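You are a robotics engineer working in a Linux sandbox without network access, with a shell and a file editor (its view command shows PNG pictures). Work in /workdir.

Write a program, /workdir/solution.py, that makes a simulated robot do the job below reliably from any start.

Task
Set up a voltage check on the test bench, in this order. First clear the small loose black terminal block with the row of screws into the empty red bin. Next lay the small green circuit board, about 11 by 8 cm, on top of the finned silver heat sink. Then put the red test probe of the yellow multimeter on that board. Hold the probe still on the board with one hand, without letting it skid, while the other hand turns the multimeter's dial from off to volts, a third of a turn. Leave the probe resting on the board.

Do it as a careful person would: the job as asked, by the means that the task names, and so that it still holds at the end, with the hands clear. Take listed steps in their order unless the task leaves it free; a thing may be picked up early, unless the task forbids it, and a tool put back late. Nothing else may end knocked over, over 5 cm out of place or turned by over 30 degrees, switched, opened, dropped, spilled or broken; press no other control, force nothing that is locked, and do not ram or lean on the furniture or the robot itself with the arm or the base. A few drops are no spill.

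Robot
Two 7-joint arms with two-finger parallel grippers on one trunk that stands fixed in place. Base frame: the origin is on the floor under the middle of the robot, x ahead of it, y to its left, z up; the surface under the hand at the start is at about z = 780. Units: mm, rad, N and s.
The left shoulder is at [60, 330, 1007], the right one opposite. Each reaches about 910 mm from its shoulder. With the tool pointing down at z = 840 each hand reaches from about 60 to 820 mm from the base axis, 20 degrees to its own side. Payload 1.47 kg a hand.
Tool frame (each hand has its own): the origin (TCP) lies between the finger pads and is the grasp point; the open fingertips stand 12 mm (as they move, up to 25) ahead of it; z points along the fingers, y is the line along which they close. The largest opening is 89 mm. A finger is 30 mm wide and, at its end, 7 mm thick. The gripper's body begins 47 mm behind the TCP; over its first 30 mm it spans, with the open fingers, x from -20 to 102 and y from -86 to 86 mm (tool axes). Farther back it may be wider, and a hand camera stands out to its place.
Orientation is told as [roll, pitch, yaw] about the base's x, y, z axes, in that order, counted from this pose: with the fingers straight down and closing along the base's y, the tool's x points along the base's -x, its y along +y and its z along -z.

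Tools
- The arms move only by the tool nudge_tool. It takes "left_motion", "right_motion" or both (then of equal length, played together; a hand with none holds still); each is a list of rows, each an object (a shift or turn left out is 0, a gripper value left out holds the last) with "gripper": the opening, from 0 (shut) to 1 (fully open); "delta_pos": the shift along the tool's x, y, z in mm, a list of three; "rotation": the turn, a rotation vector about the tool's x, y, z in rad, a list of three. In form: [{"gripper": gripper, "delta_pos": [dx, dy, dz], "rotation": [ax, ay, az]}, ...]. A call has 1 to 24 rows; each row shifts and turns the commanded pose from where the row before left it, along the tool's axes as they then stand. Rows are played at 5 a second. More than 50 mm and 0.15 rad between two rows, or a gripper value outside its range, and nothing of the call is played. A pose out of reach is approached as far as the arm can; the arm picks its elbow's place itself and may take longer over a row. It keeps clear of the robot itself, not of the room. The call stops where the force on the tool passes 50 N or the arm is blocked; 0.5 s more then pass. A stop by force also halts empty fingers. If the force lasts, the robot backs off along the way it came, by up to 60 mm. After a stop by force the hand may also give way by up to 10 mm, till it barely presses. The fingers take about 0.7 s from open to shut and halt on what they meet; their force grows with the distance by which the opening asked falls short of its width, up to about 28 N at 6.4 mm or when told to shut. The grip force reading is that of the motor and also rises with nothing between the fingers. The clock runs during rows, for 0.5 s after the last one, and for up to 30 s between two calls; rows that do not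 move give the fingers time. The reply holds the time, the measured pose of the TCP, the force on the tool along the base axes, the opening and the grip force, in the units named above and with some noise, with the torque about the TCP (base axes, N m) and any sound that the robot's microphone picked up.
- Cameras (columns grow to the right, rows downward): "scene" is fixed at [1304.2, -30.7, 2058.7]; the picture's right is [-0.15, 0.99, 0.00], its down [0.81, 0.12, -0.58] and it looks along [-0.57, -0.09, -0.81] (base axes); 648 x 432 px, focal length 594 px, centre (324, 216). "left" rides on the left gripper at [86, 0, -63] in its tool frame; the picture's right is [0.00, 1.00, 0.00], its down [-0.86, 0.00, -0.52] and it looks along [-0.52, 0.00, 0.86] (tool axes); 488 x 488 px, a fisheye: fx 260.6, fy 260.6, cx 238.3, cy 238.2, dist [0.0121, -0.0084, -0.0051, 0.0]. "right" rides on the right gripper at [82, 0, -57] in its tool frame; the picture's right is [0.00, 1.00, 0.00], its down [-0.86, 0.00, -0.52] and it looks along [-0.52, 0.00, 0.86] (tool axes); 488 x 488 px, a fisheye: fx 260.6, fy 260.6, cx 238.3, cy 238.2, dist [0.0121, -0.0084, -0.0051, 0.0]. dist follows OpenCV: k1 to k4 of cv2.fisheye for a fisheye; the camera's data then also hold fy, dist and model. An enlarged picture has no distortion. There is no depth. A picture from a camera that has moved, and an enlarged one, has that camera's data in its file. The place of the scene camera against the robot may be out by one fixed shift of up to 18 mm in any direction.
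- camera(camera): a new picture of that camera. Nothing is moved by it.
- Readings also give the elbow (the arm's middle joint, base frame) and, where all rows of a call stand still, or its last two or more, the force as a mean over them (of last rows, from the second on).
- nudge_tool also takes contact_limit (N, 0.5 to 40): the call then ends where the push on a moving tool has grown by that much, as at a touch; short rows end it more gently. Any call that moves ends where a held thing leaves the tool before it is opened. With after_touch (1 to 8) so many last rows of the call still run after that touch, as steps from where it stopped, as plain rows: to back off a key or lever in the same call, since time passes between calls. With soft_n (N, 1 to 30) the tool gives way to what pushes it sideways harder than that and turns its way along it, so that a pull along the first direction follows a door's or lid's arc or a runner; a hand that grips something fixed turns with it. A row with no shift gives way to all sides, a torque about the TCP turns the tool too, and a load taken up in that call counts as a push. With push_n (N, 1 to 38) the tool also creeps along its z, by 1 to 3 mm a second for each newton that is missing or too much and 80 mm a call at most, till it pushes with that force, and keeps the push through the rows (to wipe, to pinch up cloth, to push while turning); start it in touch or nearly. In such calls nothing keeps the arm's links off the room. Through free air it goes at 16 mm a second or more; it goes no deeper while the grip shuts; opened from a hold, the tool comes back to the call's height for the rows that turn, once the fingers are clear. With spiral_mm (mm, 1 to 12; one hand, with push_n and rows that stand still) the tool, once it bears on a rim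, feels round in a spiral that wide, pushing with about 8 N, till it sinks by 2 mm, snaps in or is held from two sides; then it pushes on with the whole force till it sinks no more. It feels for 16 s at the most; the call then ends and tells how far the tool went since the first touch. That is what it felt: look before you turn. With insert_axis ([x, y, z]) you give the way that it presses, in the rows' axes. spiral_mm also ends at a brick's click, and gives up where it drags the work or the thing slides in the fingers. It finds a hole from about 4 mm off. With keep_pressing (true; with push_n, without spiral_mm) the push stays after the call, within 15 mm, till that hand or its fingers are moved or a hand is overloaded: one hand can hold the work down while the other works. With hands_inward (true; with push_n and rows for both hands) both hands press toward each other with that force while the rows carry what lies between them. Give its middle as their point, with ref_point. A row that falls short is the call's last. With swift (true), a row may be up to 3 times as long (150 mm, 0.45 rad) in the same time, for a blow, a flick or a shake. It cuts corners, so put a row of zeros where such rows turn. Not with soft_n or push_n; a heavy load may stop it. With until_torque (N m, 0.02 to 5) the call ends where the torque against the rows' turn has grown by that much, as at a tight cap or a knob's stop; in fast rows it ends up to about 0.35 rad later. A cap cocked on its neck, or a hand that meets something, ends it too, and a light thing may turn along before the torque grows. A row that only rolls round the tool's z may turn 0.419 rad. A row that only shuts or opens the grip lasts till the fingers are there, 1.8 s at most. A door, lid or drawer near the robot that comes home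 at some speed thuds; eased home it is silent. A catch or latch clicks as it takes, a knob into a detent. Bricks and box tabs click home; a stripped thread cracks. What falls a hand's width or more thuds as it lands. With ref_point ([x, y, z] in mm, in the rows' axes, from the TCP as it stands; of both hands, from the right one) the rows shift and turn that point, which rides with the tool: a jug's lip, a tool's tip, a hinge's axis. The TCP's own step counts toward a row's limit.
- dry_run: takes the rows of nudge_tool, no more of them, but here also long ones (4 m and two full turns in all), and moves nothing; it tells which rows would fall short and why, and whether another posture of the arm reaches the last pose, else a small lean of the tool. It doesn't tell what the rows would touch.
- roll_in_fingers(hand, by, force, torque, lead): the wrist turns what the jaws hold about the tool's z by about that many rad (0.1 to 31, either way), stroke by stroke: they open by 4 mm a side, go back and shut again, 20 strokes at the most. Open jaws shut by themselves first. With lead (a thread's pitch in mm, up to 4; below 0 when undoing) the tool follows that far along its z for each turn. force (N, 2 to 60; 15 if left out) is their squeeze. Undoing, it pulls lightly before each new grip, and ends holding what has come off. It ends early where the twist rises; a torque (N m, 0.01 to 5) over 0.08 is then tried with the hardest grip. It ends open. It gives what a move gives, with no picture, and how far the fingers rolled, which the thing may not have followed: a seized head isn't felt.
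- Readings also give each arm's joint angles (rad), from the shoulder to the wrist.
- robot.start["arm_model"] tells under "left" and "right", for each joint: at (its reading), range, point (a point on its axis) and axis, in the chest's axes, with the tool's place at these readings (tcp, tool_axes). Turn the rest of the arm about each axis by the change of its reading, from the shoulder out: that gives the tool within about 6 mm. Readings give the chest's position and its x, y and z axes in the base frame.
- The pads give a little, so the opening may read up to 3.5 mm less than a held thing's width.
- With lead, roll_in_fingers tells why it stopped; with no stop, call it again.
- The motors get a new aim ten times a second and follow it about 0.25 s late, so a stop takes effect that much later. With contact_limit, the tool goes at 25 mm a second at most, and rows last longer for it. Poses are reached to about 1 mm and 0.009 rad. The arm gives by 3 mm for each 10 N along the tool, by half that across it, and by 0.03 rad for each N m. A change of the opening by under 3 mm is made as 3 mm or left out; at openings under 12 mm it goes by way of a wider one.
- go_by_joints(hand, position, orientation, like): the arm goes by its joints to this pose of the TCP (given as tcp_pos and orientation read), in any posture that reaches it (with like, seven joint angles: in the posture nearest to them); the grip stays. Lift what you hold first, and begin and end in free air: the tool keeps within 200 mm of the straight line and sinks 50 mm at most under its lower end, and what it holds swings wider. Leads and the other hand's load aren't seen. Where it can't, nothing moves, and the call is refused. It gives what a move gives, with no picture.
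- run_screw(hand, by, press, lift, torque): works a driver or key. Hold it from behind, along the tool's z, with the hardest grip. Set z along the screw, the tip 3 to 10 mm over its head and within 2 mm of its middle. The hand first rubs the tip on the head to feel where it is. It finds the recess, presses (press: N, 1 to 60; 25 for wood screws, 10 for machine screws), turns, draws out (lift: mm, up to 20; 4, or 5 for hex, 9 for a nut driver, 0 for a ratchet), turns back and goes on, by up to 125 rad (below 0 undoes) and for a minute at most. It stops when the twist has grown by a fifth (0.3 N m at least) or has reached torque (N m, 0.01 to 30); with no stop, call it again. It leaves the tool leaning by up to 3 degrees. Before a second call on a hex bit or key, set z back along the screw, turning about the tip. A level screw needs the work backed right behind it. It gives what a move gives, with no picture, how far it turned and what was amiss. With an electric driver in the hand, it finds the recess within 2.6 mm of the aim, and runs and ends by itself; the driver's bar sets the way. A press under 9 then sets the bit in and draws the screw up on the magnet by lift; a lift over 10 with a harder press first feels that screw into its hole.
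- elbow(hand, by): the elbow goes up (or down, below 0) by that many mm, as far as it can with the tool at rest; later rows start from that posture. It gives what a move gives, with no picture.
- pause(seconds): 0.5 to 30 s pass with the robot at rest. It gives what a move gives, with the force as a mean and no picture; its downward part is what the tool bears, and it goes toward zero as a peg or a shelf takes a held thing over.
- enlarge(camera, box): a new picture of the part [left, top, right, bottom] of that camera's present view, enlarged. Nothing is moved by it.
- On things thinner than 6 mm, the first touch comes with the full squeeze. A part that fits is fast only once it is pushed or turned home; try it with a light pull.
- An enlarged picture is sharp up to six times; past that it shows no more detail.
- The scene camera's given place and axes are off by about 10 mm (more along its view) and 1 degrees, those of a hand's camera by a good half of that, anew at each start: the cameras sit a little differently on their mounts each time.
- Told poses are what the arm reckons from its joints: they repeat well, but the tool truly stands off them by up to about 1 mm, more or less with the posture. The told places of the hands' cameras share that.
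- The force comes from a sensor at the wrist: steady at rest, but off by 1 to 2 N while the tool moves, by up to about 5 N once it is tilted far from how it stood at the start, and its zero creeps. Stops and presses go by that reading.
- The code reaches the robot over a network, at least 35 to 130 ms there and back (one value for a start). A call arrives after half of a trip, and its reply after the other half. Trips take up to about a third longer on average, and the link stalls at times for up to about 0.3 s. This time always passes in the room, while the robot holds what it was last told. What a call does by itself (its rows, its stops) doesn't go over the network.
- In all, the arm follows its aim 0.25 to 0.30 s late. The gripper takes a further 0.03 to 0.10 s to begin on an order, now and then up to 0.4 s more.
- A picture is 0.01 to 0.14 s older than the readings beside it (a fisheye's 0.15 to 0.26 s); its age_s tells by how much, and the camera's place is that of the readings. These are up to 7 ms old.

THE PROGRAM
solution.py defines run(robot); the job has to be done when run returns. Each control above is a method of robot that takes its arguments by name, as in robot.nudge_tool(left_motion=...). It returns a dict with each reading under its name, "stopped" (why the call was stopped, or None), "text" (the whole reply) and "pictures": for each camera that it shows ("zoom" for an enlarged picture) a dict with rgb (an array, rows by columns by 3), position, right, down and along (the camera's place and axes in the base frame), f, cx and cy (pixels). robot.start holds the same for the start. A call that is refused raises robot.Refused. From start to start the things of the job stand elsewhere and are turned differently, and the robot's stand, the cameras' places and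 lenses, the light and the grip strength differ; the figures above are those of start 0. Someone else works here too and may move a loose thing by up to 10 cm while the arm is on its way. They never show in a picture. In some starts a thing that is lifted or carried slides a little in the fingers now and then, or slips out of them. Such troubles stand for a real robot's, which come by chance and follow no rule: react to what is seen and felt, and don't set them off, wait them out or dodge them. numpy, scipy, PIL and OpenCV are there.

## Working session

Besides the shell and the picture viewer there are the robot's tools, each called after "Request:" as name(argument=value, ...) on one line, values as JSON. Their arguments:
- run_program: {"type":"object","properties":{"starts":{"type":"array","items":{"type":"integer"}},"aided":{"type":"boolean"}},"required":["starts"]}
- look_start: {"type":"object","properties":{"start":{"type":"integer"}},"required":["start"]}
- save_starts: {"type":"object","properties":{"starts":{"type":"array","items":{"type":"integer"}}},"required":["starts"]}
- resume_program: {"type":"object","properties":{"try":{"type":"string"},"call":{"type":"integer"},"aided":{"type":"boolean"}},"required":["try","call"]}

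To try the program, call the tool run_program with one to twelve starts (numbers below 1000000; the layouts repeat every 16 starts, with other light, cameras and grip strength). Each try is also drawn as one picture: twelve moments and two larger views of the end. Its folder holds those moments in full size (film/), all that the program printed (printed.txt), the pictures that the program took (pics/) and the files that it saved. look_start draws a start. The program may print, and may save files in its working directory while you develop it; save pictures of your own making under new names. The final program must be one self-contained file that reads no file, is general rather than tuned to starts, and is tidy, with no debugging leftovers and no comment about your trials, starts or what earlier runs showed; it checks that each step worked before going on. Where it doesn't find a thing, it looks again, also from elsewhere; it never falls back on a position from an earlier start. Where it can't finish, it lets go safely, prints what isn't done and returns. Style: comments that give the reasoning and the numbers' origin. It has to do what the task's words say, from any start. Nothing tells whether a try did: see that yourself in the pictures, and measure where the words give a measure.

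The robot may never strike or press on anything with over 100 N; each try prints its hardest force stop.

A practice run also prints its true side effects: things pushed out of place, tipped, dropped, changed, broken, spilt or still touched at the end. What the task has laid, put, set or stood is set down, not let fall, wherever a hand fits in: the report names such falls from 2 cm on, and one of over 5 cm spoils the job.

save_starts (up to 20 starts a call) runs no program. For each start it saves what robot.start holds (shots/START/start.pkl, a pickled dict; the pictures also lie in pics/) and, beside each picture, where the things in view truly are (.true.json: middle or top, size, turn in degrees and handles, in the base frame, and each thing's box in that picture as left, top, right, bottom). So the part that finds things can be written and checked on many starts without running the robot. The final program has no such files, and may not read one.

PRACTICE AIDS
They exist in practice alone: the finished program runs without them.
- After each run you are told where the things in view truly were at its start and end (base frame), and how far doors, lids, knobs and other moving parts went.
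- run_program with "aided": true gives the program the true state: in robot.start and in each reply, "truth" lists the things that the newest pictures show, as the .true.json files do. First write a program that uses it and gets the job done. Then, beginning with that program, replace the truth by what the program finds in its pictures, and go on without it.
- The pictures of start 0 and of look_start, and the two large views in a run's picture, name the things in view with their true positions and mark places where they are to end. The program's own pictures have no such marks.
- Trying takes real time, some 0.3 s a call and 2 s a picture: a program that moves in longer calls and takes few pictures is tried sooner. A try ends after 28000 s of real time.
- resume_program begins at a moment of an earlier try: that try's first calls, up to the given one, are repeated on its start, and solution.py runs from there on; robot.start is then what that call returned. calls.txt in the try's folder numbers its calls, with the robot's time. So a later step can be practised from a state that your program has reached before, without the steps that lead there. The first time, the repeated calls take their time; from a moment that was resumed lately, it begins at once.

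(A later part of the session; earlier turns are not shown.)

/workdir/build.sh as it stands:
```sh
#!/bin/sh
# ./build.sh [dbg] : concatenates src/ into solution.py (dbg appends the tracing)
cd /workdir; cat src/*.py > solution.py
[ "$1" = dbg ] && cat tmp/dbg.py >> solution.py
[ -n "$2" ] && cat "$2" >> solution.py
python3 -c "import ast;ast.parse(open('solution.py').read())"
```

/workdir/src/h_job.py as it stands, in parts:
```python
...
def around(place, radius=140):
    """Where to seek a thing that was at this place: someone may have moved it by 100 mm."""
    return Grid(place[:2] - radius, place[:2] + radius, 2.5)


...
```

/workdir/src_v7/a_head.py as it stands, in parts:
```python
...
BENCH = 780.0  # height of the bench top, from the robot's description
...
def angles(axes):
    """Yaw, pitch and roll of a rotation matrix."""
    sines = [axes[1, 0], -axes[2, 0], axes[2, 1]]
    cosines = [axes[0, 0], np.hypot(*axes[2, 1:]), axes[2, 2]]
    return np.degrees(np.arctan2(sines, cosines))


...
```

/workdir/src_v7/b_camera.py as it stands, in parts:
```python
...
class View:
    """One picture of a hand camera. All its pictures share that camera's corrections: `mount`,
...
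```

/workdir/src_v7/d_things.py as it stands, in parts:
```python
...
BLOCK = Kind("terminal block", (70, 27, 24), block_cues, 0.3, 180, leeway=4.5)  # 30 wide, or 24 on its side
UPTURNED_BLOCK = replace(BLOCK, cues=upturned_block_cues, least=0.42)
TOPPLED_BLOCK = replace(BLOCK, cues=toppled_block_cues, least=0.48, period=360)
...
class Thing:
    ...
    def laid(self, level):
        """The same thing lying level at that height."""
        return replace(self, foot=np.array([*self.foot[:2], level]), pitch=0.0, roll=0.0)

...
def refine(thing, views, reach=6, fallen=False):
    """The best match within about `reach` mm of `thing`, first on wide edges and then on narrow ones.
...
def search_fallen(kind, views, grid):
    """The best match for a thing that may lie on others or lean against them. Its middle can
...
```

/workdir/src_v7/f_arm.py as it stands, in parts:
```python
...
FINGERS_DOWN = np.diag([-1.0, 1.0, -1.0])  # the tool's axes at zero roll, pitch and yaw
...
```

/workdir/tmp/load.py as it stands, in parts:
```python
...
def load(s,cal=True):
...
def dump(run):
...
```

View /workdir/runs/038_start410/film.png

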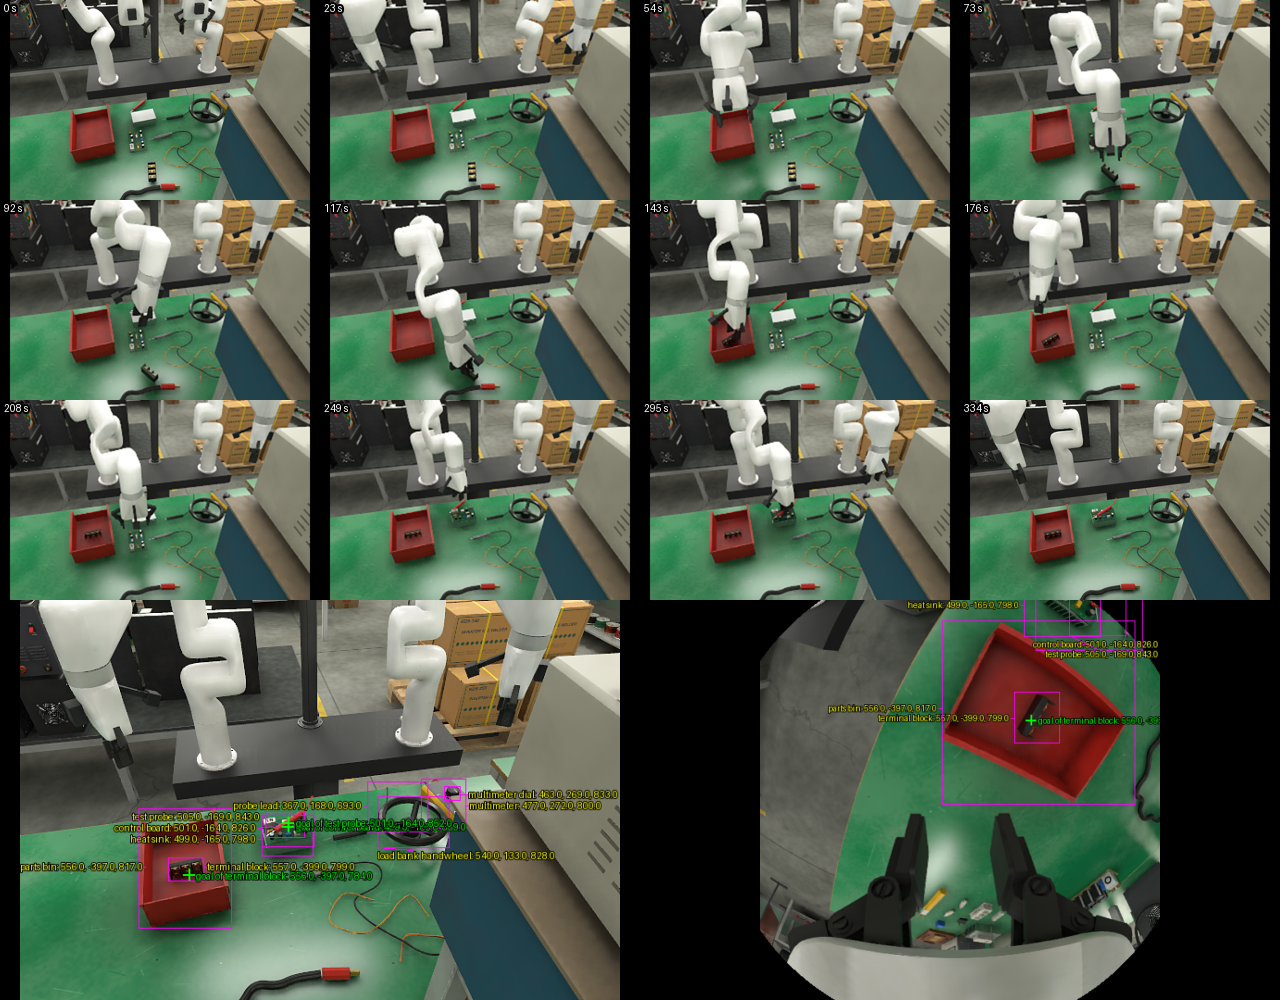

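```bash
cd /workdir; cat tmp/plain.py; cut -c1-170 runs/038_start410/calls.txt | sed -n '22,100p'
```

```text
"""views of a try that ran without the debug dump"""
from load import *
import json
from PIL import Image
def pic(run,name):
    d=json.load(open(f'/workdir/runs/{run}/pics/{name}.json')); d['rgb']=np.array(Image.open(f'/workdir/runs/{run}/pics/{name}.png').convert('RGB')); return d
def cam(d): return np.array(d['position']), Rotation.from_matrix(np.column_stack([d[k] for k in('right','down','along')])).as_matrix()
def plain(run,hand,start):
    S=pickle.load(open(f'/workdir/shots/{start}/start.pkl','rb'))
    P=Pose(np.array(S[hand+'_tcp_pos']),*np.degrees(S[hand+'_orientation'])[::-1]); c,A=cam(S['pictures'][hand])
    off=(c-P.place)@P.axes; rel=P.axes.T@A; mount=np.zeros(6); out={}
    for f in sorted(glob.glob(f'/workdir/runs/{run}/pics/*_{hand}.png'))[1:]:
        n=os.path.basename(f)[:-4]; d=pic(run,n); c,A=cam(d); R=A@rel.T
        out[int(n[:3])]=View(d,mount,c-R@off,R,88.8)
    calibrate(list(out.values())[:4],Grid((300,-750),(950,480),1.25))
    return out
22 54.0 s dry_run
23 56.7 s nudge_tool
24 56.8 s camera
25 59.8 s dry_run
26 61.8 s nudge_tool
27 61.9 s camera
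28 63.1 s nudge_tool
29 66.3 s nudge_tool
30 67.9 s nudge_tool
31 69.2 s nudge_tool
32 70.9 s nudge_tool
33 72.6 s nudge_tool
34 74.0 s nudge_tool
35 75.0 s nudge_tool
36 77.0 s dry_run
37 78.6 s nudge_tool
38 78.6 s camera
39 80.6 s nudge_tool
40 80.7 s camera
41 82.6 s nudge_tool
42 82.7 s camera
43 86.4 s nudge_tool
44 86.5 s camera
45 92.0 s nudge_tool
46 93.0 s nudge_tool
47 93.1 s camera
48 105.3 s dry_run
49 109.9 s nudge_tool
50 110.0 s camera
51 111.2 s nudge_tool
52 114.4 s nudge_tool
53 116.0 s nudge_tool
54 117.2 s nudge_tool
55 122.4 s nudge_tool
56 122.5 s camera
57 124.5 s nudge_tool
58 127.9 s nudge_tool
59 129.5 s nudge_tool
60 135.2 s nudge_tool
61 138.3 s nudge_tool
62 140.1 s nudge_tool
63 141.1 s nudge_tool
64 143.0 s nudge_tool
65 144.4 s nudge_tool
66 145.6 s nudge_tool
67 148.3 s dry_run
68 149.8 s nudge_tool
69 149.9 s camera
70 151.8 s nudge_tool
71 151.8 s camera
72 154.6 s nudge_tool
73 154.7 s camera
74 158.4 s nudge_tool
75 158.4 s camera
76 164.0 s nudge_tool
77 165.0 s nudge_tool
78 165.1 s camera
79 175.9 s dry_run
80 178.7 s nudge_tool
81 178.8 s camera
82 179.9 s nudge_tool
83 183.2 s nudge_tool
84 184.8 s nudge_tool
85 186.0 s nudge_tool
86 189.2 s nudge_tool
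87 189.3 s camera
88 189.5 s camera
89 191.8 s nudge_tool
90 193.8 s nudge_tool
91 196.8 s nudge_tool
92 198.4 s nudge_tool
93 199.8 s nudge_tool
94 201.1 s nudge_tool
95 201.1 s camera
96 201.6 s camera
97 202.9 s dry_run
98 206.8 s nudge_tool
99 206.8 s camera
100 208.2 s dry_run
```

```bash
cd /workdir && python3 - <<'EOF'
import cv2,numpy as np,glob,os
fs=sorted(glob.glob('runs/038_start410/pics/*_right.png')); print([os.path.basename(f)[:3] for f in fs])
ims=[]
for f in fs[5:20]:
    im=cv2.imread(f); cv2.putText(im,os.path.basename(f)[:3],(5,25),0,0.8,(0,255,255),2); ims.append(cv2.resize(im,(330,330),interpolation=cv2.INTER_AREA))
cv2.imwrite('tmp/m.png',np.vstack([np.hstack(ims[i:i+5]) for i in range(0,15,5)]))
EOF
```

```text
['000', '019', '021', '024', '026', '030', '034', '048', '050', '052', '055', '059', '063', '071', '087', '090', '092', '094', '098', '102', '109', '110', '118', '119', '122', '126', '133', '141', '146', '151', '155', '158', '166', '167', '170', '172', '176', '200']
```

View /workdir/tmp/m.png

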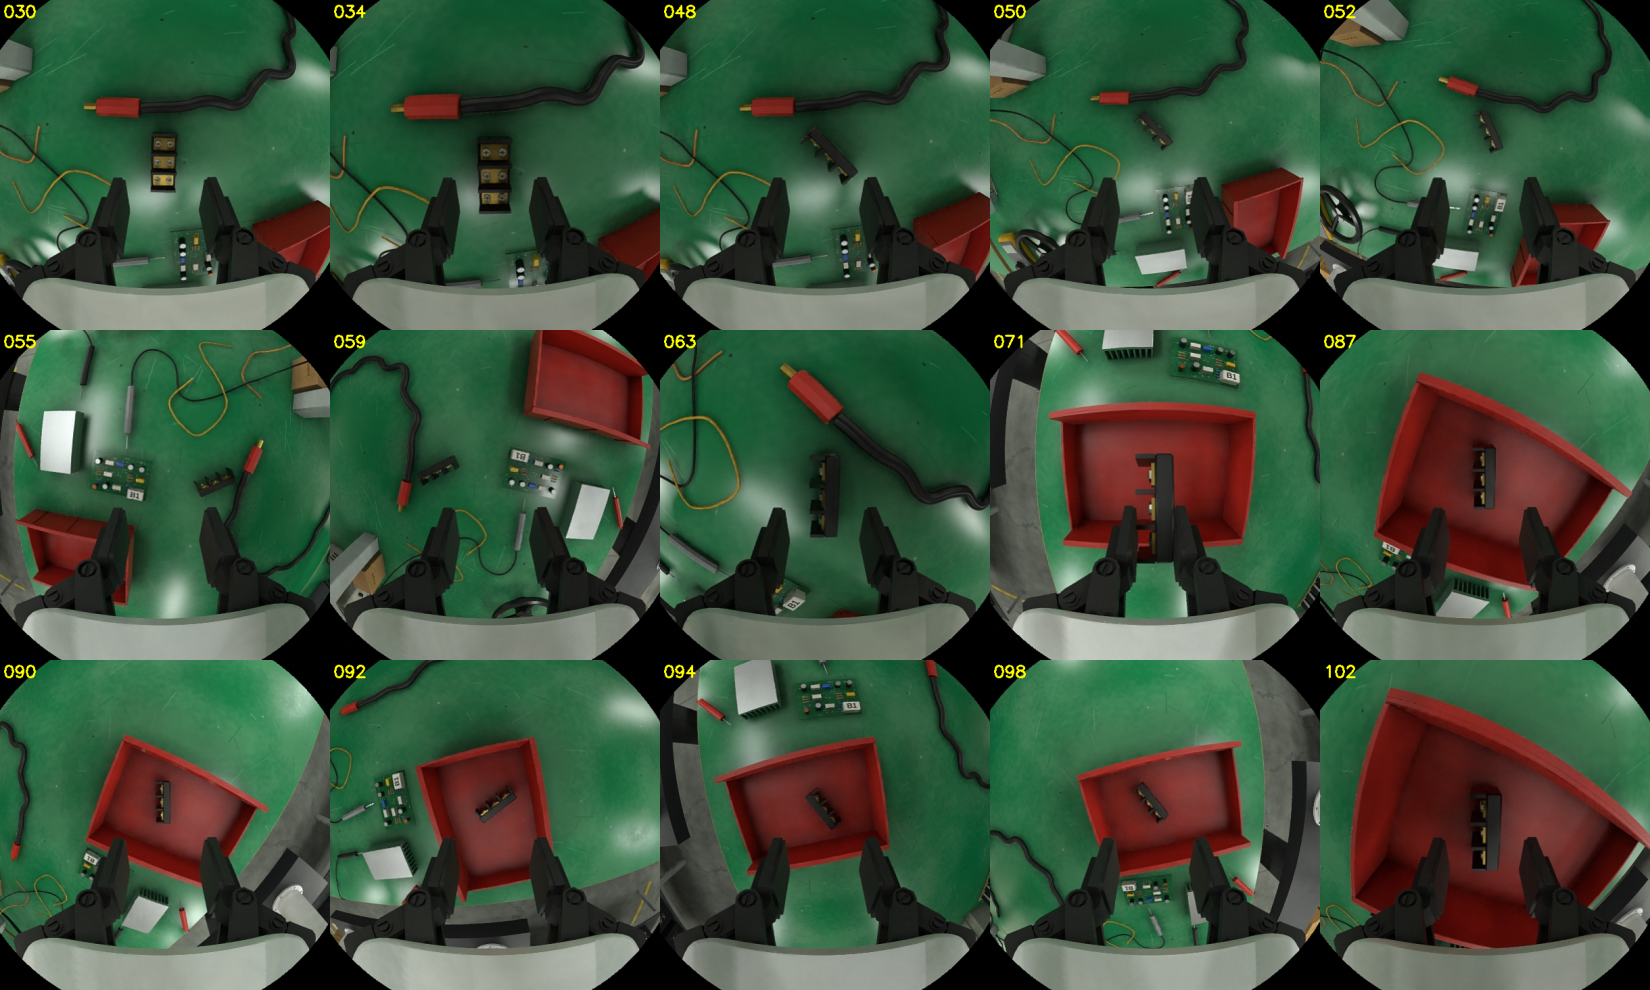

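```bash
cd /workdir && cp solution.py tmp/final_v7.py && ./build.sh dbg && python3 -c "import solution"
```

```text
(no output)
```

Request:
run_program(starts=[410], aided=true)

```text
start 410: the program ran to its end; ended at 209 s after 115 calls; force stops 0; side effects: none; picture: runs/039_start410/film.png
truly, at the start (base frame, mm): terminal block middle [784.0, -172.0, 792.0], turned -7.0 degrees; red reject bin top [552.0, -396.0, 784.0], turned -85.0 degrees; control board middle [620.0, -210.0, 790.0], turned 0.0 degrees; heat sink middle [499.0, -165.0, 798.0], turned -176.0 degrees; test probe middle [402.0, -184.0, 787.0], turned -49.0 degrees; multimeter dial middle [463.0, 270.0, 833.0], turned to 0.0 degrees (shut 0.0, open 240.0); load bank handwheel middle [540.0, 133.0, 828.0], turned to 0.0 degrees (shut 0.0, open 180.0); test probe middle [514.0, -26.0, 787.0], turned -85.0 degrees; multimeter middle [478.0, 274.0, 800.0], turned -78.0 degrees; bench breaker lever middle [650.0, 296.0, 877.0], turned to 60.0 degrees (shut 0.0, open 60.0)
truly, at the end (base frame, mm): terminal block middle [553.0, -400.0, 796.0], turned -85.0 degrees; red reject bin top [552.0, -396.0, 784.0], turned -85.0 degrees; control board middle [501.0, -164.0, 826.0], turned -86.0 degrees; heat sink middle [499.0, -165.0, 798.0], turned -176.0 degrees; test probe middle [504.0, -164.0, 843.0], turned -56.0 degrees; multimeter dial middle [461.0, 270.0, 833.0], turned to 117.9 degrees (shut 0.0, open 240.0); multimeter middle [476.0, 272.0, 800.0], turned -80.0 degrees; parts bin middle [552.0, -396.0, 817.0], turned -85.0 degrees; load bank handwheel middle [540.0, 133.0, 828.0], turned to 0.0 degrees (shut 0.0, open 180.0); probe lead middle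 [367.0, 167.0, 692.0]
truly, parts that move: multimeter dial turns from 0 (shut) to 240 (open) degrees: 0 at the start, 0 to 117.9 on the way, 117.9 at the end; load bank handwheel turns from 0 (shut) to 180 (open) degrees: 0 at the start, 0 to 0 on the way, 0 at the end; bench breaker lever turns from 0 (shut) to 60 (open) degrees: 60 at the start, 60 to 60 on the way, 60 at the end
Done.
t=209 calls=115 pics=32 cpu=31
```

```bash
cd /workdir && cp tmp/final_v7.py solution.py; ls runs | tail -1; grep -v picture runs/$(ls runs | tail -1)/log.txt | sed -n '/get_bearings/,/plan_move \[board/p' | cut -c1-190
```

```text
039_start410
  39.8 #21 get_bearings [] -> None block(785,-172,780,-8 m0.34 s1.00) board(620,-209,780,-0 m0.57 s1.00) probe(394,-174,780,-49 m0.71 s1.00) bin(553,-399,780,-175 m0.81 s1.00) sink(500,-165,
  39.8 #22 plan_move [block . [left right]] -> [P(1.1 right G(t180 l17 s0 k0 o49) block(553,-399,784,-85 m0.00 s0.00)) True] 
  55.0 #24 find [block right] -> block(784,-171,780,173 m0.73 s1.00) TRUE [784, -172, 792] -7
  55.0 #25 plan_move [block . [right]] -> [P(1.1 right G(t0 l17 s0 k0 o49) block(553,-399,784,95 m0.00 s0.00)) True] 
  55.0 #25 drag_clear [right block] -> False 
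  59.7 #27 confirm [block right] -> True block(785,-172,780,173 m0.72 s1.00)
  64.2 #29 feel [(780,-171,811.9,173,17) 4] -> False right at (780,-172,812.2,173,17) o48.7 F[-0.1 -0.1 -0.1] j3=-0.3
  65.8 #30 set_fingers [0] -> None right at (780,-171,812.2,173,17) o29.9 F[-0.2 -0.1  0.1] j3=-0.3
  67.0 #31 lift [right] -> None 
  72.0 #33 confirm [bin right] -> True bin(552,-400,780,-175 m0.71 s0.71)
  72.0 #33 aim [right bin . block(553,-399,784,95 m0.00 s0.00)] -> block(552,-400,784,95 m0.00 s0.00) 
  72.0 #33 set_down block(552,-400,784,95 m0.00 s0.00) G(t0 l17 s0 k0 o49) sag 36 z 815.9
  76.3 #35 feel [(552,-395,831.9,95,17) 4] -> False right at (553,-395,831.7,95,17) o29.9 F[ 0.  -0.1 -0.7] j3=-0.8
  79.1 #36 feel [(552,-395,807.9,95,17) 2] -> True right at (552,-395,816.1,95,17) o29.9 F[-0.1  0.1  0.2] j3=-0.7
  80.5 #37 set_fingers [49] -> None right at (552,-395,816.1,95,17) o48.7 F[-0.1  0.   0. ] j3=-0.7
  83.2 #40 find [bin right] -> bin(551,-400,780,-175 m0.71 s0.81) TRUE [552, -396, 784] -85
  83.2 #41 find [block right] -> block(553,-399,784,95 m0.76 s1.00) TRUE [553, -400, 796] -85
  83.2 #42 plan_move [board . [left right]] -> [P(1.1 right G(t180 l0 s0 k0 o89) board(500,-165,816,-87 m0.00 s0.00)) True] 
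```

```bash
cd /workdir/tmp && cat > r410.py <<'EOF'
from load import *
import json
from PIL import Image
run='038_start410'
def pic(name):
    d=json.load(open(f'/workdir/runs/{run}/pics/{name}.json')); d['rgb']=np.array(Image.open(f'/workdir/runs/{run}/pics/{name}.png').convert('RGB')); return d
def cam(d): return np.array(d['position']), Rotation.from_matrix(np.column_stack([d[k] for k in('right','down','along')])).as_matrix()
dump('039_start410'); w=[v for v in dump.views if v.hand=='right'][1]
off=(w.told_place-w.tcp)@w.tool_axes; rel=w.tool_axes.T@w.told_axes
V={}
for n in ('048','050','052','055','059','063','071','087','090','092','094','098','102'):
    d=pic(n+'_right'); c,A=cam(d); R=A@rel.T; V[n]=View(d,w.mount,w.gains,c-R@off,R,49); print(n,(c-R@off).round(),angles(R@FINGERS_DOWN).round())
vs=[V[n] for n in ('048','050','052','055','059')]
for looks in (BLOCK,UPTURNED_BLOCK,TOPPLED_BLOCK):
    f=search_fallen(looks,vs,around(np.array([784,-172.]),220)); fl=refine(f.laid(BENCH),vs)
    print(f.foot.round(),round(f.heading),round(f.match,2),'flat',fl.foot.round(),round(fl.heading),round(fl.match,2),looks.least)
EOF
python3 r410.py
```

```text
048 [ 779. -172.  911.] [173.  17.   0.]
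050 [ 764. -176. 1010.] [173.  15.  -0.]
052 [ 763. -176. 1009.] [-168.   15.    0.]
055 [ 695. -192. 1010.] [-78.  15.  -0.]
059 [ 695. -193. 1010.] [102.  15.  -0.]
063 [ 777. -191.  860.] [-143.   17.    0.]
071 [ 553. -415.  955.] [-85.  17.   0.]
087 [ 585. -397.  914.] [120.  10.   0.]
090 [ 586. -399. 1010.] [120.  15.   0.]
092 [ 585. -399. 1009.] [172.  15.   0.]
094 [ 585. -399. 1010.] [-97.  15.   0.]
098 [ 586. -400. 1010.] [82. 15.  0.]
102 [ 588. -402.  863.] [120.  10.  -0.]
[ 788. -180.  786.] 37 0.34 flat [ 787. -181.  780.] 37 0.31 0.3
[ 789. -181.  786.] 37 0.62 flat [ 789. -182.  780.] 37 0.55 0.42
[ 789. -182.  779.] 216 0.85 flat [ 789. -181.  780.] 217 0.84 0.48
```

```bash
cd /workdir && cat > solution.py <<'EOF'
def run(robot):
    print(robot.start["text"][:900])
    robot.camera(camera="right"); robot.camera(camera="scene")
EOF
```

```text
(no output)
```

Request:
resume_program(try="038_start410", call=59, aided=true)

```text
start 410: the program ran to its end; ended at 130 s after 2 calls; force stops 0; side effects: loose terminal is still touched; picture: runs/040_start410/film.png
truly, at the start (base frame, mm): terminal block middle [784.0, -172.0, 792.0], turned -7.0 degrees; red reject bin top [552.0, -396.0, 784.0], turned -85.0 degrees; control board middle [620.0, -210.0, 790.0], turned 0.0 degrees; heat sink middle [499.0, -165.0, 798.0], turned -176.0 degrees; test probe middle [402.0, -184.0, 787.0], turned -49.0 degrees; multimeter dial middle [463.0, 270.0, 833.0], turned to 0.0 degrees (shut 0.0, open 240.0); load bank handwheel middle [540.0, 133.0, 828.0], turned to 0.0 degrees (shut 0.0, open 180.0); test probe middle [514.0, -26.0, 787.0], turned -85.0 degrees; multimeter middle [478.0, 274.0, 800.0], turned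 -78.0 degrees; bench breaker lever middle [650.0, 296.0, 877.0], turned to 60.0 degrees (shut 0.0, open 60.0)
truly, at the end (base frame, mm): terminal block middle [552.0, -393.0, 808.0], turned 95.0 degrees; red reject bin top [553.0, -396.0, 784.0], turned -85.0 degrees; control board middle [620.0, -210.0, 790.0], turned 0.0 degrees; heat sink middle [499.0, -165.0, 798.0], turned -176.0 degrees; test probe middle [402.0, -184.0, 787.0], turned -49.0 degrees; multimeter dial middle [463.0, 270.0, 833.0], turned to 0.0 degrees (shut 0.0, open 240.0); parts bin middle [553.0, -396.0, 817.0], turned -85.0 degrees; bench breaker lever middle [650.0, 296.0, 877.0], turned to 60.0 degrees (shut 0.0, open 60.0); multimeter middle [478.0, 274.0, 800.0], turned -78.0 degrees; scope probe middle [618.0, -106.0, 787.0], turned -82.0 degrees; load bank handwheel middle [540.0, 133.0, 828.0], turned to 0.0 degrees (shut 0.0, open 180.0); test probe middle [514.0, -26.0, 787.0], turned -85.0 degrees; bit case middle [680.0, 555.0, 794.0], turned -85.0 degrees; red welding plug middle [856.0, -117.0, 791.0], turned 80.0 degrees; probe lead middle [367.0, 169.0, 693.0]; hook-up wire middle [733.0, -21.0, 783.0]
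truly, parts that move: multimeter dial turns from 0 (shut) to 240 (open) degrees: 0 at the start, 0 to 0 on the way, 0 at the end; load bank handwheel turns from 0 (shut) to 180 (open) degrees: 0 at the start, 0 to 0 on the way, 0 at the end; bench breaker lever turns from 0 (shut) to 60 (open) degrees: 60 at the start, 60 to 60 on the way, 60 at the end; meter box power switch turns from 0 (shut) to 60 (open) degrees: 60 at the start, 60 to 60 on the way, 60 at the end; meter box range dial turns from 0 (shut) to 240 (open) degrees: 0 at the start, 0 to 0 on the way, 0 at the end
t: 129.5
left_tcp_pos: [459.9, 350.0, 1059.9]
left_orientation: [-0.002, -0.003, 1.047]
left_ft_force: [0.1, 0.1, -0.3]
left_ft_torque: [-0.01, 0.01, 0.0]
left_opening: 88.7
left_grasp_force: 0.0
left_joint angles: [0.126, -0.274, -0.15, 2.054, -0.044, 1.356, -2.107]
left_elbow: [31.9, 340.9, 1303.1]
right_tcp_pos: [553.0, -408.4, 838.5]
right_orientation: [-0.002, 0.3, -1.48]
right_ft_force: [1.0, 0.4, 0.7]
right_ft_torque: [0.01, 0.09, 0.01]
right_opening: 24.1
right_grasp_force: 27.8
right_joint angles: [-0.482, 0.346, 0.234, 1.997, 0.253, 0.93, -2.082]
right_elbow: [196.0, -387.0, 1265.0]
right joints allow a turn about the tool's z of: [5.411, -1.047]
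chest position: [0.0, -0.1, 1006.9]
chest axes: [[1.0, 0.0, 0.0], [0.0, 1.0, 0.0], [0.0, 0.0, 1.0]]
stopped in row 5 (right hand): the force on the tool changed by as much as was asked; the commanded pose now lies on the row's line, as
```

```bash
cd /workdir && cp tmp/final_v7.py solution.py; ls runs | tail -1; ls runs/$(ls runs | tail -1)/pics | tail -8
```

```text
040_start410
077_right.json
077_right.png
078_scene.json
078_scene.png
```

```bash
cd /workdir && python3 - <<'EOF'
import cv2,numpy as np
a=cv2.imread('runs/040_start410/pics/077_right.png'); b=cv2.imread('runs/038_start410/pics/071_right.png'); s=cv2.imread('runs/040_start410/pics/078_scene.png')
cv2.imwrite('tmp/m.png',np.hstack([cv2.resize(x[140:400,110:370],(520,520),interpolation=cv2.INTER_CUBIC) for x in (b,a)]))
EOF
```

```text
(no output)
```

View /workdir/tmp/m.png

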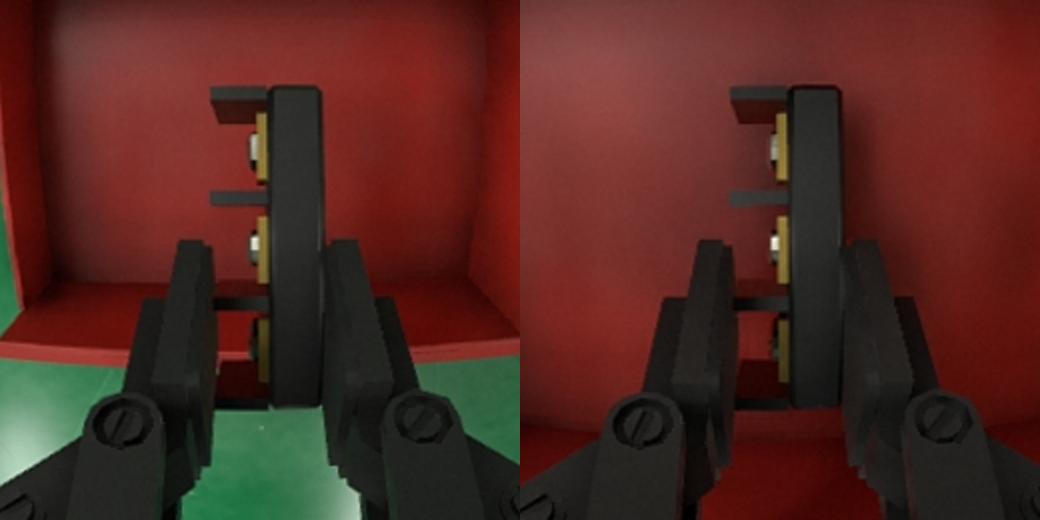

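```bash
cd /workdir && ./build.sh && cmp solution.py tmp/final_v7.py && cmp solution.py runs/038_start400/solution.py
```

```text
(no output)
```

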